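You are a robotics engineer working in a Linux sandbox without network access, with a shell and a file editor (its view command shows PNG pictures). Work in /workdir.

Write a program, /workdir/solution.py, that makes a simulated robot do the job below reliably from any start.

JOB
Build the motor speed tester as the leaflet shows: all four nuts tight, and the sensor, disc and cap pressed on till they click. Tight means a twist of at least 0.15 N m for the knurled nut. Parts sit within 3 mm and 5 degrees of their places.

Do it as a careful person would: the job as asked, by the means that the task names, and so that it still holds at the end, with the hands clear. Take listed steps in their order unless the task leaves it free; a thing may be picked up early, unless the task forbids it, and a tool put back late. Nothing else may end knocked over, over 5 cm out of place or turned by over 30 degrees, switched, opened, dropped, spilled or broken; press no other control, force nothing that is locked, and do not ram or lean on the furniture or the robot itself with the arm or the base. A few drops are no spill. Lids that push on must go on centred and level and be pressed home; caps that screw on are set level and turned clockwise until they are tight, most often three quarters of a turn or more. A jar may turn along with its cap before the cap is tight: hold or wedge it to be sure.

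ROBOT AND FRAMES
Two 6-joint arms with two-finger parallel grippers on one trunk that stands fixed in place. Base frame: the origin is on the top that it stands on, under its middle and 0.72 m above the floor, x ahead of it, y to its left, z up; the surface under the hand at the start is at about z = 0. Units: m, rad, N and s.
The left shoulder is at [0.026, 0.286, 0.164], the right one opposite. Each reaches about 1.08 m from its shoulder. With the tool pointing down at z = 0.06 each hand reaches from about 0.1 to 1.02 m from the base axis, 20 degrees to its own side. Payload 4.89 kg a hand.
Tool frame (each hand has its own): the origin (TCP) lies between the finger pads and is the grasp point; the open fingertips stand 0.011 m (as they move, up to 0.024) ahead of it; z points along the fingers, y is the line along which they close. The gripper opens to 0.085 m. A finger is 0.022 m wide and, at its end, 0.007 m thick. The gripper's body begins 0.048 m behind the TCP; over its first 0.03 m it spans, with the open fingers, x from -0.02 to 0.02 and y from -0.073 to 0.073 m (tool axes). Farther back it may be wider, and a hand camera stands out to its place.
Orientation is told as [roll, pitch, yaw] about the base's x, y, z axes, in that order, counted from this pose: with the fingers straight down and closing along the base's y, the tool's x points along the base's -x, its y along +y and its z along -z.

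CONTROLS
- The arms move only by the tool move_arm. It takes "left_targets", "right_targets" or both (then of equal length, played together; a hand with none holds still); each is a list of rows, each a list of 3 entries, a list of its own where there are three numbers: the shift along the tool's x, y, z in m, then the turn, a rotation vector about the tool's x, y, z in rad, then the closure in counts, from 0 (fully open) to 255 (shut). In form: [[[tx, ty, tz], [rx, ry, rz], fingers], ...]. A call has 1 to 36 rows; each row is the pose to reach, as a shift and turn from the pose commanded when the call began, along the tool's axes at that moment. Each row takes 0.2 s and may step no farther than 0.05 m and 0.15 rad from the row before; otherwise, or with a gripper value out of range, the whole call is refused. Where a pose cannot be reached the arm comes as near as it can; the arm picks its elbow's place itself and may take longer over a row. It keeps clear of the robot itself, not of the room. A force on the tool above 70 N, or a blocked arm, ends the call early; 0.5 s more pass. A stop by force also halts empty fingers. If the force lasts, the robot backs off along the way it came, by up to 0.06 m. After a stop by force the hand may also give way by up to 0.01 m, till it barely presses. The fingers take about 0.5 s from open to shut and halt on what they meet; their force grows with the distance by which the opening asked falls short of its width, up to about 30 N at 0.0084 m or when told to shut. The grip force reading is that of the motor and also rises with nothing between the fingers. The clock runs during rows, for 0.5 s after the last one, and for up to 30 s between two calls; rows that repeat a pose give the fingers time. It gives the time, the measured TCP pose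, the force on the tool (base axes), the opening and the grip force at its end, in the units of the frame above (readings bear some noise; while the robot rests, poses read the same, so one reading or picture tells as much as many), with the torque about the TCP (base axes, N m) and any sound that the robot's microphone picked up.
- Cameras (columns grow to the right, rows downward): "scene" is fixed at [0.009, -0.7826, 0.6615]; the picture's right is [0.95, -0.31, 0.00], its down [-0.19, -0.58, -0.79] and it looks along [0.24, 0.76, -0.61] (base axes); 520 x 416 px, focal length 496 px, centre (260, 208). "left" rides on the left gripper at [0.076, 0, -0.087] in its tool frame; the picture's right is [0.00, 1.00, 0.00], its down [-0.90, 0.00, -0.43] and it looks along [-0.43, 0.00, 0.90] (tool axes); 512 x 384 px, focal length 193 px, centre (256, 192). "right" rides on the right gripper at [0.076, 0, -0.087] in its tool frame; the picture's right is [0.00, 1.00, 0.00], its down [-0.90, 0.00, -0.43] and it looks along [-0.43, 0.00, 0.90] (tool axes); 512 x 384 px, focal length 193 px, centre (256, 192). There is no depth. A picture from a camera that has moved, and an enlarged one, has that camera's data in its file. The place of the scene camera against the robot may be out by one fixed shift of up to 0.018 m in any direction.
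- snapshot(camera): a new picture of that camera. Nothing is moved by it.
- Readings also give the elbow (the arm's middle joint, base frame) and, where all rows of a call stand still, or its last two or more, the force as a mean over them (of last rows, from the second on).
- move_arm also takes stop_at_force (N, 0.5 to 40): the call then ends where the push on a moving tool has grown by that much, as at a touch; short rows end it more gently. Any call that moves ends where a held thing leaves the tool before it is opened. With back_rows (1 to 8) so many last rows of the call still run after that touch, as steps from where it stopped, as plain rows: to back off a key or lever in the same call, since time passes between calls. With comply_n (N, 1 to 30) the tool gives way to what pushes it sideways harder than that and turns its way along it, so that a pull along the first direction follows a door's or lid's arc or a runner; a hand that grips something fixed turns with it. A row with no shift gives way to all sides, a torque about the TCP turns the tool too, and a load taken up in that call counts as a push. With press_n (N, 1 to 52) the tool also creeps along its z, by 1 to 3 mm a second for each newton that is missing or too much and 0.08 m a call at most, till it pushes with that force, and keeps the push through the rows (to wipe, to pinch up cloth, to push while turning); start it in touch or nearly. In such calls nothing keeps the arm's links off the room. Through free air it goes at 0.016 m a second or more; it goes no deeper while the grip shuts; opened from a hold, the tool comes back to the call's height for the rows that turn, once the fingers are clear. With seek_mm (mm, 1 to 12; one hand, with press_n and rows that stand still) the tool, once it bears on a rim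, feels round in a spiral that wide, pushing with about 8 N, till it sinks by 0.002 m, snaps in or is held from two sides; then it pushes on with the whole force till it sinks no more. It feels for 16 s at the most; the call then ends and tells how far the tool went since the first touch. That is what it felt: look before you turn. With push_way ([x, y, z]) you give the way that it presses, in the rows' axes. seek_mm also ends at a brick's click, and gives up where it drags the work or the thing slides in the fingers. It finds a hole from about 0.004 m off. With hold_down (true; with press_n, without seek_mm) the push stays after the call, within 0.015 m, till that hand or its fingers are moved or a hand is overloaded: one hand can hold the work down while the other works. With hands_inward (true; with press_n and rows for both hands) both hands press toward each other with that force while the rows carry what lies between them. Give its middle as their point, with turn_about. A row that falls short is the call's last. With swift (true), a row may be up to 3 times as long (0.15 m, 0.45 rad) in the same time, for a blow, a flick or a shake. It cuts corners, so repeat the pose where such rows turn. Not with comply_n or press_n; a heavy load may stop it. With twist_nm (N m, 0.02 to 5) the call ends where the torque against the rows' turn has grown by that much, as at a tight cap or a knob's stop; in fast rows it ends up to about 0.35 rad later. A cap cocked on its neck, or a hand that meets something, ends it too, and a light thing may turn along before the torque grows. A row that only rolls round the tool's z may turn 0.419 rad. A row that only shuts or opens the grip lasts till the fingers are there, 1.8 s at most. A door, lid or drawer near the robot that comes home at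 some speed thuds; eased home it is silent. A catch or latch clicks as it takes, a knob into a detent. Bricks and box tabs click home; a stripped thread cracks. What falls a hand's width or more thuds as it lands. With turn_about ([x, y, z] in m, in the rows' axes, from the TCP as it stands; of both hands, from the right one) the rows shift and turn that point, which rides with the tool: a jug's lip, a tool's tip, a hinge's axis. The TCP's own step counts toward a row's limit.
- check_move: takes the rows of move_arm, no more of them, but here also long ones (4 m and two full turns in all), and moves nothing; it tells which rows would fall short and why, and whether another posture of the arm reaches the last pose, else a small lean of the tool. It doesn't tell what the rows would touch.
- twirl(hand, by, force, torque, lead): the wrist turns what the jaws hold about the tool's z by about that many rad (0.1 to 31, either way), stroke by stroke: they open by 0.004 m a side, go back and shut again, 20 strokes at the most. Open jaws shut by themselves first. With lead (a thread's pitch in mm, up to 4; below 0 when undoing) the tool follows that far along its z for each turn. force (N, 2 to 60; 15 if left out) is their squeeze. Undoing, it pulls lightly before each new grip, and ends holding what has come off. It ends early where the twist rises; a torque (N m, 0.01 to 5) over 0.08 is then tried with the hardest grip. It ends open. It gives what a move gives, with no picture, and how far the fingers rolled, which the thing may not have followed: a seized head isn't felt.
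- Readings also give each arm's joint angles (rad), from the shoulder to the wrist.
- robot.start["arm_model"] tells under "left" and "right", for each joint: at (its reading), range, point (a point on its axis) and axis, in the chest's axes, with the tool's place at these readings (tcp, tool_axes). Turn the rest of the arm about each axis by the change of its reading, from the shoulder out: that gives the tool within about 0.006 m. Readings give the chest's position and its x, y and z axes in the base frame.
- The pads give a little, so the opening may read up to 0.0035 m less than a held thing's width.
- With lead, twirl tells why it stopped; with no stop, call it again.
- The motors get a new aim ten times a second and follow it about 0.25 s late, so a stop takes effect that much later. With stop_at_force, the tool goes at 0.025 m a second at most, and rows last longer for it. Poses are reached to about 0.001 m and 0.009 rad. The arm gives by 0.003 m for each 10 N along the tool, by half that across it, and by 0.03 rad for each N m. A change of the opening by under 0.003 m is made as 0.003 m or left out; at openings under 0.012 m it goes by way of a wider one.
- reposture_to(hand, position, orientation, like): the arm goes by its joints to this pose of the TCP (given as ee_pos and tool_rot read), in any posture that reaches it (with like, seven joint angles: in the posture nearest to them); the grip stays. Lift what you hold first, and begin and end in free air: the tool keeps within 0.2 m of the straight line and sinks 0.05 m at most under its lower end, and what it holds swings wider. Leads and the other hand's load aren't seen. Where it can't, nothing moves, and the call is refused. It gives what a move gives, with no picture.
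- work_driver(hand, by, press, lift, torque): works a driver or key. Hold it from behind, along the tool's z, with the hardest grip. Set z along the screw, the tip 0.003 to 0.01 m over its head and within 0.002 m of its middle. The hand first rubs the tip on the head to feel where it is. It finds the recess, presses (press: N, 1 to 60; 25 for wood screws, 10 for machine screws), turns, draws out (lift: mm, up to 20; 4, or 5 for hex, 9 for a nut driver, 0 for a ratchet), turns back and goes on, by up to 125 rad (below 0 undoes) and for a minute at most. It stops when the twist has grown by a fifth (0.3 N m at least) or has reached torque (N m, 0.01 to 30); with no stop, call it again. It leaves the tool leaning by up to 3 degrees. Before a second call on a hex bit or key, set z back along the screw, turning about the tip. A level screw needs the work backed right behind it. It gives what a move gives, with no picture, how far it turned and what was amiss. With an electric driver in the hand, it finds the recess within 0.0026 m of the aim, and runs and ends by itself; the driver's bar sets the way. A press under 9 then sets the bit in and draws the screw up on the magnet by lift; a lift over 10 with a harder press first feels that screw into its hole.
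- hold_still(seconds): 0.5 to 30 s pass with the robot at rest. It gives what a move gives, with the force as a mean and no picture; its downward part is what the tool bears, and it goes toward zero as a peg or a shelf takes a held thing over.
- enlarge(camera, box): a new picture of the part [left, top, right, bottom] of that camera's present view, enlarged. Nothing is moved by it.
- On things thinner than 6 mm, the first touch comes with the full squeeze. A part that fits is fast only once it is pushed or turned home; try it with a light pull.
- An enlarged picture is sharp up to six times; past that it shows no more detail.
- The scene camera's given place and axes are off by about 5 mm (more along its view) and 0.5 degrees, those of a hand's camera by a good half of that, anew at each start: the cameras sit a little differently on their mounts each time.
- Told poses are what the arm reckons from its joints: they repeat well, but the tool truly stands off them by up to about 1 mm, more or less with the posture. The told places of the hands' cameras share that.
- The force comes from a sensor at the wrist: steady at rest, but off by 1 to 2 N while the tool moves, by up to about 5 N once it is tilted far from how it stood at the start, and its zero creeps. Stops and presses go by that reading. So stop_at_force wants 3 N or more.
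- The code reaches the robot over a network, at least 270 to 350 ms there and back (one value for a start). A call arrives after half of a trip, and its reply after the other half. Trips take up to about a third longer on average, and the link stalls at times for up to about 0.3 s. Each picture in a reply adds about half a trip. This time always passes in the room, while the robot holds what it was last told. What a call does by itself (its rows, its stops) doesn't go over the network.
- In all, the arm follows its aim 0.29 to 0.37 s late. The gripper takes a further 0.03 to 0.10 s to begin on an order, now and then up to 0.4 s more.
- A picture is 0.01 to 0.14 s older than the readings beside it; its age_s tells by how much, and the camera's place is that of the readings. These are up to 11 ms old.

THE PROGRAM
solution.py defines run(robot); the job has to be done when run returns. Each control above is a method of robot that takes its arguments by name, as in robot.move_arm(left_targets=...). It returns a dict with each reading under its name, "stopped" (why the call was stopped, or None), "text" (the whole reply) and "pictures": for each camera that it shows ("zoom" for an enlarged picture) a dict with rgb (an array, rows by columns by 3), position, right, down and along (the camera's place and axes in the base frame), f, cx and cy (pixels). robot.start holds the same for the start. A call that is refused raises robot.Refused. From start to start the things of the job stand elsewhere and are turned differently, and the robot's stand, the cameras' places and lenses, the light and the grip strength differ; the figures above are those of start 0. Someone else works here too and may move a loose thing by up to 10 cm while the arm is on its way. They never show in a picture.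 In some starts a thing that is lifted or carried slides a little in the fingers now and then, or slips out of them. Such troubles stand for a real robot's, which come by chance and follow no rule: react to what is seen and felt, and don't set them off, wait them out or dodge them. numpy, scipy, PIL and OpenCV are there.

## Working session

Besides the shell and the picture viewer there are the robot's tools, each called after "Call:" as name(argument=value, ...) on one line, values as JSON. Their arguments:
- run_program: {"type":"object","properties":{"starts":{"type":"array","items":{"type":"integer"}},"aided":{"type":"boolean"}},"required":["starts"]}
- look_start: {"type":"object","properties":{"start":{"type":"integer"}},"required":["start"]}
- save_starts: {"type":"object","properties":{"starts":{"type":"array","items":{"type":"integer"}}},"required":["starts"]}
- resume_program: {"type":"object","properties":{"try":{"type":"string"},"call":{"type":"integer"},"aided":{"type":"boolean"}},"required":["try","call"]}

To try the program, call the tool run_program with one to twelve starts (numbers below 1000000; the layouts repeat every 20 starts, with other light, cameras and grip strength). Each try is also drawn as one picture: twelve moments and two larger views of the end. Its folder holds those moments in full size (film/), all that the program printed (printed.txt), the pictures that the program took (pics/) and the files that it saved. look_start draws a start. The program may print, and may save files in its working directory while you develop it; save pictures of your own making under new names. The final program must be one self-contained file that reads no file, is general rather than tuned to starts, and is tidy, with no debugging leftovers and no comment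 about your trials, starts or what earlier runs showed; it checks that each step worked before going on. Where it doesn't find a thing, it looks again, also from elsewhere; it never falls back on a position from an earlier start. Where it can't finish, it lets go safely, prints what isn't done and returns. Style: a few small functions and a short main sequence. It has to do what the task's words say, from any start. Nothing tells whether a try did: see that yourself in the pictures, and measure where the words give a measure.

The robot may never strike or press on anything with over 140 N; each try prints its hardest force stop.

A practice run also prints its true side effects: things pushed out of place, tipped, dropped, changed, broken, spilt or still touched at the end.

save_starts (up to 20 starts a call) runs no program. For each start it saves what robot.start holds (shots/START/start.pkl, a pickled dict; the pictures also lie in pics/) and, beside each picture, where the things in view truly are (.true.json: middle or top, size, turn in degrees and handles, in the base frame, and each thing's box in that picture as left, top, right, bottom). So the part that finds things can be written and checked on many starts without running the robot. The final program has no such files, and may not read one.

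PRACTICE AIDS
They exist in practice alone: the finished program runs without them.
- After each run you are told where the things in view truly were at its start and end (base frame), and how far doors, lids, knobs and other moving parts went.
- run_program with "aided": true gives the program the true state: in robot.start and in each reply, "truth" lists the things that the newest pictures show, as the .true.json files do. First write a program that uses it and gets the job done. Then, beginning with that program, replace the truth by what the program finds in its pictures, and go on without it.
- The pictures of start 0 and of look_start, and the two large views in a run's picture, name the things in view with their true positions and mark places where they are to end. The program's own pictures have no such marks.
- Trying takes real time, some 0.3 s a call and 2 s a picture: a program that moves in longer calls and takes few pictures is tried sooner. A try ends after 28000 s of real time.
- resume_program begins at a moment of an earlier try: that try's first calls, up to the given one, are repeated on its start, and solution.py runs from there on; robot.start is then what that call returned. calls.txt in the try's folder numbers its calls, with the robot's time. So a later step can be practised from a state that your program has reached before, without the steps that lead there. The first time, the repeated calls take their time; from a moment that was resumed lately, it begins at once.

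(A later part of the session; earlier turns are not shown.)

Call:
run_program(starts=[44,45,46,50,52,54,55,79,40,53], aided=true)

```text
start 44: the program ran to its end; ended at 335 s after 176 calls; force stops 0; side effects: none; picture: runs/023_start44/film.png
truly, at the start (base frame, m): steel base middle [0.175, -0.154, 0.06], turned 174.0 degrees; square post middle [0.362, 0.118, 0.053], turned -74.0 degrees; square post middle [0.405, 0.129, 0.053], turned -74.0 degrees; square post middle [0.374, 0.075, 0.053], turned -74.0 degrees; square post middle [0.416, 0.087, 0.053], turned -74.0 degrees; top plate middle [0.415, -0.117, 0.02], turned -88.0 degrees; test motor middle [0.473, -0.379, 0.059], turned -74.0 degrees; speed sensor middle [0.445, -0.281, 0.01], turned -73.0 degrees; striped disc middle [0.236, -0.306, 0.009], turned -180.0 degrees; knurled nut middle [0.223, 0.018, 0.007], turned 27.0 degrees; knurled nut middle [0.277, 0.069, 0.007], turned -136.0 degrees; knurled nut middle [0.23, 0.104, 0.007], turned 176.0 degrees; knurled nut middle [0.307, 0.231, 0.007], turned 111.0 degrees; control board leaflet middle [0.576, -0.69, 0.133], turned -90.0 degrees; speed tester leaflet middle [0.586, -0.112, 0.133], turned -90.0 degrees; fuse middle [0.441, -0.508, 0.016], turned -90.0 degrees
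truly, at the end (base frame, m): steel base middle [0.175, -0.154, 0.06], turned 174.0 degrees; square post middle [0.305, 0.053, 0.008], turned -70.0 degrees; square post middle [0.404, 0.129, 0.053], turned -74.0 degrees; square post middle [0.399, 0.01, 0.008], turned 98.0 degrees; square post middle [0.417, 0.087, 0.053], turned -74.0 degrees; top plate middle [0.415, -0.117, 0.02], turned -88.0 degrees; test motor middle [0.478, -0.427, 0.02], turned -138.0 degrees; speed sensor middle [0.37, -0.213, 0.014], turned -111.0 degrees; striped disc middle [0.236, -0.306, 0.009], turned -180.0 degrees; shaft cap middle [0.381, -0.264, 0.01], turned -108.0 degrees; knurled nut middle [0.205, 0.058, 0.007], turned 67.0 degrees; knurled nut middle [0.278, 0.069, 0.007], turned -135.0 degrees; knurled nut middle [0.08, 0.01, 0.007], turned -120.0 degrees; knurled nut middle [0.307, 0.231, 0.007], turned 111.0 degrees; motor driver middle [0.317, -0.462, 0.012], turned -90.0 degrees; relay middle [0.369, -0.462, 0.013], turned -90.0 degrees

start 45: the program ran to its end; ended at 439 s after 202 calls; force stops 0; side effects: cb relay1 tipped; cb relay1 was pushed out of place; picture: runs/023_start45/film.png
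truly, at the start (base frame, m): steel base middle [0.331, 0.467, 0.06], turned -96.0 degrees; square post middle [0.373, 0.762, 0.053], turned -108.0 degrees; square post middle [0.415, 0.748, 0.053], turned -108.0 degrees; square post middle [0.36, 0.72, 0.053], turned -108.0 degrees; square post middle [0.402, 0.706, 0.053], turned -108.0 degrees; top plate middle [0.461, 0.528, 0.019], turned 90.0 degrees; test motor middle [0.477, 0.275, 0.059], turned -148.0 degrees; speed sensor middle [0.172, 0.385, 0.01], turned 153.0 degrees; striped disc middle [0.368, 0.253, 0.009], turned 84.0 degrees; shaft cap middle [0.19, 0.316, 0.01], turned -67.0 degrees; knurled nut middle [0.173, 0.584, 0.007], turned -107.0 degrees; knurled nut middle [0.451, 0.648, 0.007], turned -157.0 degrees; knurled nut middle [0.297, 0.632, 0.007], turned 56.0 degrees; knurled nut middle [0.245, 0.601, 0.007], turned 38.0 degrees; control board leaflet middle [0.626, -0.09, 0.133], turned -90.0 degrees; fuse middle [0.491, 0.092, 0.016], turned -90.0 degrees
truly, at the end (base frame, m): steel base middle [0.345, 0.465, 0.06], turned -87.0 degrees; square post middle [0.373, 0.761, 0.053], turned -107.0 degrees; square post middle [0.416, 0.749, 0.053], turned -106.0 degrees; square post middle [0.362, 0.732, 0.016], turned -77.0 degrees; square post middle [0.328, 0.654, 0.008], turned -26.0 degrees; top plate middle [0.461, 0.528, 0.019], turned 90.0 degrees; test motor middle [0.497, 0.197, 0.02], turned 13.0 degrees; striped disc middle [0.413, 0.3, 0.009], turned 86.0 degrees; shaft cap middle [0.516, 0.329, 0.01], turned 81.0 degrees; knurled nut middle [0.173, 0.584, 0.007], turned -107.0 degrees; knurled nut middle [0.451, 0.648, 0.007], turned -157.0 degrees; knurled nut middle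 [0.293, 0.634, 0.007], turned 59.0 degrees; knurled nut middle [0.256, 0.63, 0.007], turned 24.0 degrees; peg board middle [0.388, 0.734, 0.013], turned -108.0 degrees; orange banana plug middle [0.279, 0.905, 0.006], turned -90.0 degrees; orange banana plug middle [0.279, 0.935, 0.006], turned -90.0 degrees
While at the post: the sensor is no longer there.

start 46: the program ran to its end; ended at 419 s after 197 calls; force stops 0; side effects: cb relay0 tipped; cb relay1 tipped; cb relay0 was pushed out of place; cb driver2 was pushed out of place; cb relay1 was pushed out of place; cb driver0 was pushed out of place; picture: runs/023_start46/film.png
truly, at the start (base frame, m): steel base middle [0.296, 0.517, 0.06], turned -84.0 degrees; square post middle [0.38, 0.755, 0.053], turned -97.0 degrees; square post middle [0.423, 0.749, 0.053], turned -97.0 degrees; square post middle [0.374, 0.712, 0.053], turned -97.0 degrees; square post middle [0.418, 0.706, 0.053], turned -97.0 degrees; top plate middle [0.142, 0.728, 0.008], turned 102.0 degrees; test motor middle [0.379, 0.325, 0.059], turned 82.0 degrees; speed sensor middle [0.168, 0.311, 0.01], turned 68.0 degrees; striped disc middle [0.27, 0.312, 0.009], turned -89.0 degrees; shaft cap middle [0.199, 0.415, 0.01], turned 96.0 degrees; knurled nut middle [0.311, 0.847, 0.007], turned -35.0 degrees; knurled nut middle [0.369, 0.837, 0.007], turned -90.0 degrees; knurled nut middle [0.421, 0.642, 0.007], turned -138.0 degrees; knurled nut middle [0.321, 0.708, 0.007], turned 135.0 degrees; control board leaflet middle [0.576, -0.04, 0.133], turned -90.0 degrees; fuse middle [0.441, 0.142, 0.016], turned -90.0 degrees
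truly, at the end (base frame, m): steel base middle [0.317, 0.521, 0.06], turned -69.0 degrees; square post middle [0.38, 0.755, 0.053], turned -97.0 degrees; square post middle [0.423, 0.75, 0.053], turned -97.0 degrees; square post middle [0.374, 0.711, 0.053], turned -96.0 degrees; square post middle [0.39, 0.724, 0.053], turned -91.0 degrees; top plate middle [0.142, 0.728, 0.008], turned 102.0 degrees; test motor middle [0.336, 0.175, 0.02], turned -36.0 degrees; speed sensor middle [0.52, 0.878, 0.01], turned -85.0 degrees; striped disc middle [0.27, 0.312, 0.009], turned -89.0 degrees; shaft cap middle [0.199, 0.415, 0.01], turned 96.0 degrees; knurled nut middle [0.281, 0.798, 0.007], turned -13.0 degrees; knurled nut middle [0.424, 0.79, 0.007], turned -98.0 degrees; knurled nut middle [0.421, 0.642, 0.007], turned -138.0 degrees; knurled nut middle [0.291, 0.725, 0.007], turned 138.0 degrees; orange banana plug middle [0.229, 0.955, 0.006], turned -90.0 degrees; orange patch lead middle [0.346, 0.97, 0.002]
While at the post: the arm did not get there.

start 50: the program ran to its end; ended at 445 s after 222 calls; force stops 0; side effects: none; picture: runs/023_start50/film.png
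truly, at the start (base frame, m): steel base middle [0.316, 0.502, 0.06], turned 51.0 degrees; square post middle [0.352, 0.698, 0.053], turned -100.0 degrees; square post middle [0.395, 0.69, 0.053], turned -100.0 degrees; square post middle [0.344, 0.655, 0.053], turned -100.0 degrees; square post middle [0.387, 0.647, 0.053], turned -100.0 degrees; top plate middle [0.471, 0.444, 0.02], turned -91.0 degrees; test motor middle [0.234, 0.337, 0.059], turned 102.0 degrees; speed sensor middle [0.33, 0.205, 0.01], turned 88.0 degrees; striped disc middle [0.436, 0.257, 0.009], turned -15.0 degrees; knurled nut middle [0.22, 0.709, 0.007], turned -135.0 degrees; knurled nut middle [0.493, 0.673, 0.007], turned -6.0 degrees; knurled nut middle [0.227, 0.817, 0.007], turned 132.0 degrees; knurled nut middle [0.17, 0.515, 0.007], turned 180.0 degrees; fuse middle [0.491, 0.092, 0.016], turned -90.0 degrees; fuse middle [0.455, 0.092, 0.016], turned -90.0 degrees; fuse block middle [0.473, 0.092, 0.005], turned -90.0 degrees
truly, at the end (base frame, m): steel base middle [0.359, 0.482, 0.06], turned 83.0 degrees; square post middle [0.352, 0.698, 0.053], turned -100.0 degrees; square post middle [0.395, 0.691, 0.053], turned -108.0 degrees; square post middle [0.418, 0.699, 0.019], turned 176.0 degrees; square post middle [0.41, 0.651, 0.015], turned -111.0 degrees; top plate middle [0.471, 0.444, 0.019], turned -90.0 degrees; test motor middle [0.407, 0.329, 0.021], turned -70.0 degrees; speed sensor middle [0.277, 0.268, 0.01], turned 86.0 degrees; striped disc middle [0.389, 0.239, 0.009], turned -16.0 degrees; knurled nut middle [0.225, 0.652, 0.007], turned -134.0 degrees; knurled nut middle [0.493, 0.673, 0.007], turned -6.0 degrees; knurled nut middle [0.247, 0.764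, 0.007], turned 144.0 degrees; knurled nut middle [0.285, 0.643, 0.007], turned -60.0 degrees; orange banana plug middle [0.279, 0.905, 0.006], turned -90.0 degrees; orange banana plug middle [0.279, 0.935, 0.006], turned -90.0 degrees; peg board middle [0.37, 0.673, 0.013], turned -100.0 degrees

start 52: the program ran to its end; ended at 342 s after 172 calls; force stops 0; side effects: none; picture: runs/023_start52/film.png
truly, at the start (base frame, m): steel base middle [0.365, 0.519, 0.06], turned -85.0 degrees; square post middle [0.398, 0.733, 0.053], turned -64.0 degrees; square post middle [0.438, 0.753, 0.053], turned -64.0 degrees; square post middle [0.418, 0.694, 0.053], turned -64.0 degrees; square post middle [0.457, 0.713, 0.053], turned -64.0 degrees; top plate middle [0.468, 0.485, 0.02], turned -90.0 degrees; test motor middle [0.236, 0.357, 0.059], turned 161.0 degrees; speed sensor middle [0.326, 0.333, 0.01], turned 128.0 degrees; striped disc middle [0.075, 0.293, 0.009], turned 87.0 degrees; shaft cap middle [0.389, 0.297, 0.01], turned 149.0 degrees; knurled nut middle [0.25, 0.56, 0.007], turned -100.0 degrees; knurled nut middle [0.226, 0.459, 0.007], turned 27.0 degrees; knurled nut middle [0.312, 0.688, 0.007], turned 119.0 degrees; knurled nut middle [0.197, 0.592, 0.007], turned -129.0 degrees; relay middle [0.367, 0.084, 0.013], turned -90.0 degrees; fuse middle [0.455, 0.092, 0.016], turned -90.0 degrees
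truly, at the end (base frame, m): steel base middle [0.365, 0.519, 0.06], turned -85.0 degrees; square post middle [0.398, 0.733, 0.053], turned -63.0 degrees; square post middle [0.438, 0.753, 0.053], turned -64.0 degrees; square post middle [0.416, 0.727, 0.053], turned -54.0 degrees; square post middle [0.457, 0.713, 0.053], turned -64.0 degrees; top plate middle [0.468, 0.485, 0.02], turned -90.0 degrees; test motor middle [0.504, 0.295, 0.02], turned 30.0 degrees; speed sensor middle [0.333, 0.332, 0.01], turned 123.0 degrees; striped disc middle [0.486, 0.86, 0.009], turned 173.0 degrees; knurled nut middle [0.25, 0.56, 0.007], turned -100.0 degrees; knurled nut middle [0.226, 0.459, 0.007], turned 27.0 degrees; knurled nut middle [0.312, 0.688, 0.007], turned 119.0 degrees; knurled nut middle [0.197, 0.592, 0.007], turned -129.0 degrees; orange banana plug middle [0.279, 0.905, 0.006], turned -90.0 degrees; orange banana plug middle [0.279, 0.935, 0.006], turned -90.0 degrees; green banana plug middle [0.279, 0.969, 0.006], turned -90.0 degrees

start 54: the program ran to its end; ended at 304 s after 156 calls; force stops 0; side effects: none; picture: runs/023_start54/film.png
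truly, at the start (base frame, m): steel base middle [0.353, 0.487, 0.06], turned 87.0 degrees; square post middle [0.394, 0.741, 0.053], turned -109.0 degrees; square post middle [0.435, 0.727, 0.053], turned -109.0 degrees; square post middle [0.379, 0.7, 0.053], turned -109.0 degrees; square post middle [0.421, 0.685, 0.053], turned -109.0 degrees; top plate middle [0.465, 0.516, 0.02], turned -87.0 degrees; test motor middle [0.31, 0.202, 0.059], turned 175.0 degrees; speed sensor middle [0.13, 0.311, 0.01], turned -84.0 degrees; striped disc middle [0.284, 0.302, 0.009], turned -98.0 degrees; shaft cap middle [0.377, 0.237, 0.01], turned -87.0 degrees; knurled nut middle [0.243, 0.487, 0.007], turned 48.0 degrees; knurled nut middle [0.327, 0.732, 0.007], turned 62.0 degrees; knurled nut middle [0.568, 0.807, 0.007], turned 62.0 degrees; knurled nut middle [0.211, 0.555, 0.007], turned 33.0 degrees; relay middle [0.367, 0.084, 0.013], turned -90.0 degrees; orange banana plug middle [0.279, 0.935, 0.006], turned -90.0 degrees
truly, at the end (base frame, m): steel base middle [0.353, 0.487, 0.06], turned 87.0 degrees; square post middle [0.394, 0.741, 0.053], turned -109.0 degrees; square post middle [0.435, 0.727, 0.053], turned -109.0 degrees; square post middle [0.105, 0.806, 0.008], turned 47.0 degrees; square post middle [0.366, 0.672, 0.045], turned -108.0 degrees; top plate middle [0.465, 0.516, 0.02], turned -87.0 degrees; test motor middle [0.273, 0.214, 0.02], turned 119.0 degrees; speed sensor middle [0.507, 0.353, 0.013], turned -152.0 degrees; striped disc middle [0.315, 0.306, 0.009], turned -101.0 degrees; shaft cap middle [0.414, 0.255, 0.01], turned -89.0 degrees; knurled nut middle [0.243, 0.487, 0.007], turned 48.0 degrees; knurled nut middle [0.327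, 0.732, 0.007], turned 62.0 degrees; knurled nut middle [0.568, 0.807, 0.007], turned 62.0 degrees; knurled nut middle [0.211, 0.555, 0.007], turned 33.0 degrees; orange banana plug middle [0.279, 0.905, 0.006], turned -90.0 degrees; orange banana plug middle [0.279, 0.935, 0.006], turned -90.0 degrees

start 55: the program ran to its end; ended at 390 s after 199 calls; force stops 0; side effects: none; picture: runs/023_start55/film.png
truly, at the start (base frame, m): steel base middle [0.338, -0.129, 0.06], turned -67.0 degrees; square post middle [0.363, 0.068, 0.053], turned -95.0 degrees; square post middle [0.406, 0.064, 0.053], turned -95.0 degrees; square post middle [0.359, 0.024, 0.053], turned -95.0 degrees; square post middle [0.403, 0.02, 0.053], turned -95.0 degrees; top plate middle [0.475, -0.114, 0.02], turned -91.0 degrees; test motor middle [0.136, -0.203, 0.059], turned 158.0 degrees; speed sensor middle [0.439, -0.368, 0.01], turned -64.0 degrees; striped disc middle [0.3, -0.313, 0.009], turned -105.0 degrees; shaft cap middle [0.198, -0.435, 0.01], turned -68.0 degrees; knurled nut middle [0.357, 0.187, 0.007], turned 177.0 degrees; knurled nut middle [0.177, -0.086, 0.007], turned 92.0 degrees; knurled nut middle [0.206, 0.101, 0.007], turned 120.0 degrees; knurled nut middle [0.229, -0.086, 0.007], turned 101.0 degrees; control board leaflet middle [0.626, -0.69, 0.133], turned -90.0 degrees; fuse middle [0.491, -0.508, 0.016], turned -90.0 degrees
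truly, at the end (base frame, m): steel base middle [0.338, -0.129, 0.06], turned -67.0 degrees; square post middle [0.363, 0.068, 0.053], turned -95.0 degrees; square post middle [0.406, 0.064, 0.053], turned -95.0 degrees; square post middle [0.283, 0.059, 0.008], turned -103.0 degrees; square post middle [0.482, 0.043, 0.008], turned -94.0 degrees; top plate middle [0.475, -0.114, 0.02], turned -91.0 degrees; test motor middle [0.096, -0.172, 0.02], turned -123.0 degrees; speed sensor middle [0.42, -0.258, 0.009], turned -65.0 degrees; striped disc middle [0.29, -0.273, 0.021], turned -110.0 degrees; shaft cap middle [0.309, -0.24, 0.01], turned 94.0 degrees; knurled nut middle [0.416, 0.137, 0.007], turned -171.0 degrees; knurled nut middle [0.177, -0.086, 0.007], turned 92.0 degrees; knurled nut middle [0.215, 0.047, 0.007], turned 120.0 degrees; knurled nut middle [0.337, -0.004, 0.011], turned 92.0 degrees; motor driver middle [0.315, -0.462, 0.012], turned -90.0 degrees; motor driver middle [0.367, -0.462, 0.012], turned -90.0 degrees

start 79: the program ran to its end; ended at 429 s after 213 calls; force stops 0; side effects: none; picture: runs/023_start79/film.png
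truly, at the start (base frame, m): steel base middle [0.341, 0.613, 0.06], turned -100.0 degrees; square post middle [0.367, 0.86, 0.053], turned -120.0 degrees; square post middle [0.406, 0.838, 0.053], turned -120.0 degrees; square post middle [0.346, 0.822, 0.053], turned -120.0 degrees; square post middle [0.384, 0.8, 0.053], turned -120.0 degrees; top plate middle [0.469, 0.609, 0.02], turned -90.0 degrees; test motor middle [0.23, 0.389, 0.059], turned -152.0 degrees; speed sensor middle [0.321, 0.424, 0.01], turned -177.0 degrees; striped disc middle [0.406, 0.411, 0.009], turned 166.0 degrees; shaft cap middle [0.365, 0.313, 0.01], turned -84.0 degrees; knurled nut middle [0.275, 0.749, 0.007], turned 166.0 degrees; knurled nut middle [0.232, 0.803, 0.007], turned -16.0 degrees; knurled nut middle [0.235, 0.652, 0.007], turned -18.0 degrees; knurled nut middle [0.191, 0.507, 0.007], turned 109.0 degrees; control board leaflet middle [0.626, 0.01, 0.133], turned -90.0 degrees; fuse middle [0.491, 0.192, 0.016], turned -90.0 degrees
truly, at the end (base frame, m): steel base middle [0.341, 0.613, 0.06], turned -100.0 degrees; square post middle [0.368, 0.86, 0.053], turned -120.0 degrees; square post middle [0.405, 0.837, 0.053], turned -120.0 degrees; square post middle [0.324, 0.793, 0.008], turned -123.0 degrees; square post middle [0.307, 0.744, 0.045], turned -119.0 degrees; top plate middle [0.469, 0.609, 0.02], turned -90.0 degrees; test motor middle [0.479, 0.795, 0.059], turned 0.0 degrees; speed sensor middle [0.362, 0.355, 0.009], turned -178.0 degrees; striped disc middle [0.403, 0.414, 0.009], turned 167.0 degrees; shaft cap middle [0.425, 0.39, 0.013], turned -82.0 degrees; knurled nut middle [0.27, 0.678, 0.007], turned 168.0 degrees; knurled nut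 middle [0.241, 0.776, 0.007], turned -14.0 degrees; knurled nut middle [0.235, 0.652, 0.007], turned -18.0 degrees; knurled nut middle [0.297, 0.673, 0.007], turned -168.0 degrees; orange banana plug middle [0.279, 1.005, 0.006], turned -90.0 degrees; orange banana plug middle [0.279, 1.035, 0.006], turned -90.0 degrees

start 40: the program ran to its end; ended at 365 s after 196 calls; force stops 0; side effects: none; picture: runs/023_start40/film.png
truly, at the start (base frame, m): steel base middle [0.167, 0.124, 0.06], turned 106.0 degrees; square post middle [0.356, 0.036, 0.053], turned -89.0 degrees; square post middle [0.4, 0.038, 0.053], turned -89.0 degrees; square post middle [0.357, -0.008, 0.053], turned -89.0 degrees; square post middle [0.401, -0.006, 0.053], turned -89.0 degrees; top plate middle [0.485, 0.184, 0.008], turned -5.0 degrees; test motor middle [0.377, -0.212, 0.059], turned 37.0 degrees; speed sensor middle [0.494, -0.361, 0.01], turned -110.0 degrees; striped disc middle [0.33, -0.347, 0.009], turned -29.0 degrees; knurled nut middle [0.353, 0.202, 0.007], turned 56.0 degrees; knurled nut middle [0.156, -0.156, 0.007], turned 149.0 degrees; knurled nut middle [0.203, -0.023, 0.007], turned -130.0 degrees; knurled nut middle [0.338, 0.149, 0.007], turned 88.0 degrees; speed tester leaflet middle [0.626, -0.1, 0.133], turned -90.0 degrees; fuse middle [0.491, -0.508, 0.016], turned -90.0 degrees; relay middle [0.419, -0.462, 0.013], turned -90.0 degrees
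truly, at the end (base frame, m): steel base middle [0.167, 0.124, 0.06], turned 106.0 degrees; square post middle [0.274, 0.07, 0.008], turned 6.0 degrees; square post middle [0.401, 0.038, 0.053], turned -88.0 degrees; square post middle [0.369, -0.061, 0.045], turned -88.0 degrees; square post middle [0.402, -0.006, 0.053], turned -88.0 degrees; top plate middle [0.485, 0.184, 0.008], turned -5.0 degrees; test motor middle [0.305, -0.246, 0.02], turned -12.0 degrees; speed sensor middle [0.477, -0.311, 0.01], turned -105.0 degrees; striped disc middle [0.371, -0.324, 0.009], turned -32.0 degrees; shaft cap middle [0.221, -0.194, 0.01], turned -98.0 degrees; knurled nut middle [0.334, 0.152, 0.007], turned 49.0 degrees; knurled nut middle [0.156, -0.156, 0.007], turned 149.0 degrees; knurled nut middle [0.324, 0.001, 0.007], turned -80.0 degrees; knurled nut middle [0.294, 0.111, 0.007], turned 92.0 degrees; motor driver middle [0.315, -0.462, 0.012], turned -90.0 degrees; motor driver middle [0.367, -0.462, 0.012], turned -90.0 degrees

start 53: the program ran to its end; ended at 341 s after 182 calls; force stops 0; side effects: none; picture: runs/023_start53/film.png
truly, at the start (base frame, m): steel base middle [0.328, -0.114, 0.06], turned -108.0 degrees; square post middle [0.428, 0.092, 0.053], turned -82.0 degrees; square post middle [0.471, 0.099, 0.053], turned -82.0 degrees; square post middle [0.434, 0.049, 0.053], turned -82.0 degrees; square post middle [0.478, 0.055, 0.053], turned -82.0 degrees; top plate middle [0.458, -0.113, 0.02], turned -94.0 degrees; test motor middle [0.478, -0.255, 0.059], turned -2.0 degrees; speed sensor middle [0.538, -0.374, 0.01], turned -138.0 degrees; striped disc middle [0.337, -0.336, 0.009], turned 129.0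 degrees; shaft cap middle [0.457, -0.394, 0.01], turned -158.0 degrees; knurled nut middle [0.398, 0.177, 0.007], turned 7.0 degrees; knurled nut middle [0.301, 0.061, 0.007], turned -118.0 degrees; knurled nut middle [0.291, 0.115, 0.007], turned 25.0 degrees; knurled nut middle [0.341, 0.176, 0.007], turned 11.0 degrees; fuse middle [0.491, -0.508, 0.016], turned -90.0 degrees; fuse middle [0.455, -0.508, 0.016], turned -90.0 degrees
truly, at the end (base frame, m): steel base middle [0.328, -0.114, 0.06], turned -108.0 degrees; square post middle [0.454, 0.09, 0.016], turned -31.0 degrees; square post middle [0.471, 0.099, 0.053], turned -81.0 degrees; square post middle [0.358, 0.079, 0.008], turned -99.0 degrees; square post middle [0.478, 0.055, 0.053], turned -81.0 degrees; top plate middle [0.458, -0.113, 0.02], turned -94.0 degrees; test motor middle [0.506, -0.343, 0.02], turned 29.0 degrees; speed sensor middle [0.466, -0.334, 0.01], turned 33.0 degrees; striped disc middle [0.368, -0.327, 0.009], turned 132.0 degrees; shaft cap middle [0.449, -0.353, 0.01], turned -150.0 degrees; knurled nut middle [0.423, 0.129, 0.007], turned 77.0 degrees; knurled nut middle [0.33, 0.124, 0.007], turned 112.0 degrees; knurled nut middle [0.266, 0.09, 0.007], turned 45.0 degrees; knurled nut middle [0.341, 0.176, 0.007], turned 11.0 degrees; motor driver middle [0.315, -0.462, 0.012], turned -90.0 degrees; motor driver middle [0.367, -0.462, 0.012], turned -90.0 degrees
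```

```bash
cd /workdir && ls && wc -l src/*.py && cat build.sh && cat x_drop.py
```

```text
ba.py
build.sh
cal27.pkl
cal7.pkl
dat.py
dev.py
ed.py
grid.py
lg.py
lib.py
lib0.py
main.py
map.py
metro.py
mont.py
ortho0.py
pics
runs
see.py
shots
side.py
solution.py
src
src_v0
src_v1
src_v2
src_v3
start0
t1.py
t10.py
t11.py
t12.py
t13.py
t14.py
t15.py
t16.py
t2.py
t20.py
t21.py
t22.py
t23.py
t24.py
t25.py
t26.py
t27.py
t28.py
t29.py
t3.py
t30.py
t31.py
t32.py
t33.py
t34.py
t35.py
t36.py
t37.py
t4.py
t5.py
t6.py
t7.py
t8.py
t9.py
tab.py
tab2.py
x_att.py
x_drag.py
x_drop.py
x_reach.py
x_servo.py
   75 src/a_geom.py
  171 src/b_shapes.py
  305 src/c_vision.py
  156 src/d_arm.py
  194 src/e_bench.py
  232 src/f_hold.py
  246 src/g_build.py
 1379 total
#!/bin/sh
# [STOP=k] ./build.sh [final | RUN CALL (embed that state for resume_program)] ; STOP=k ends before step k
cd /workdir
if [ "$1" = final ]; then cat src/*.py | grep -v 'robot.note(' > solution.py; else cat src/*.py dev.py > solution.py; fi
if [ -n "$2" ]; then echo "_RESUME=($2,'$(base64 -w0 runs/$1/state_$2.z)')" >> solution.py; fi
if [ -n "$STOP" ]; then echo "_STOP=$STOP" >> solution.py; fi
if [ -n "$EXTRA" ]; then cat $EXTRA >> solution.py; fi
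python3 -c "import solution"
ATTEMPTS=3
def fit(bench,step,again):
    "dev: let go of parts in mid-air and picture how they lie"
    R=_R[0]; arm=bench.arm; R.note('GATHERED',*bench.loose)
    dice=np.random.default_rng(int(bench.robot.start['pictures']['scene']['rgb'].sum())%99991)
    for shape in POST,POST,NUT,NUT,NUT,SENSOR,CAP,MOTOR,DISC:
        try:
            part=bench.find(bench.guesses(shape)); grip=next(ranked_grips(bench,part),None) if part else None
            if not grip: R.note('SKIP',shape.name); continue
            pick(bench,part,grip)
            top=raised(arm.aim,SAFE_Z-bench.load(arm.aim)[0].lowest()); arm.straight(top)
            for _ in range(200):
                to=top.copy(); to[:2,3]+=dice.uniform(-.2,.2,2)
                path=arm.route(top,to); mid=path[len(path)//2]
                if len(path)>=4 and bench.allows(to) and bench.clearance(to)>.02 and bench.survey.room(mid[None,None,:2,3])[0,0]>.03 and abs(mid[1,3]-bench.middle)<.3 and mid[0,3]>.2: break
            rows=arm.rows(path+path[-1:]); k=max(0,len(path)//2-1)
            for row in rows[f'{arm.side}_targets'][k:]: row[2]=int(255*(1-(grip.width+.02)/.085))
            arm.opening=grip.width+.02; bench.held=None
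            r=R.move_arm(**rows); arm.reply=r; arm.aim=arm.hand
            R.note('DROPPED',shape.name,mid[:3,3],r['stopped'])
            arm.travel(pose(*mid[:2,3],.38,yaw_of(arm.aim),.1)@inv(CAMERA),.3) if bench.allows(pose(*mid[:2,3],.38,yaw_of(arm.aim),.1)@inv(CAMERA)) else 0
            bench.look()
            name={POST:'square post',NUT:'knurled nut',SENSOR:'speed sensor',CAP:'shaft cap',MOTOR:'test motor',DISC:'striped disc'}[shape]
            T=[t for t in R.truth if t['name']==name and all(np.hypot(*(np.array(t['centre'][:2])-p.pose[:2,3]))>.006 for p in bench.loose if p.shape is shape)]
            if T:
                t=min(T,key=lambda t:np.hypot(*(np.array(t['centre'][:2])-mid[:2,3]))); R.note('LANDED',t,'from',mid[:2,3])
                ghost=Thing(DISC if shape in(POST,MOTOR,DISC) else CAP,pose(*t['centre'][:2]))
                bench.go(bench.viewpoint(ghost)); bench.look(ghost,.03); R.note('CLOSE',R._n,shape.name)
                bench.scenery.append(ghost)
        except (Failed,R.Refused) as e:
            R.note('ERR',e); back_off(bench)
    R.note('FINAL',R._n); bench.look_round()
    raise _Stop
```

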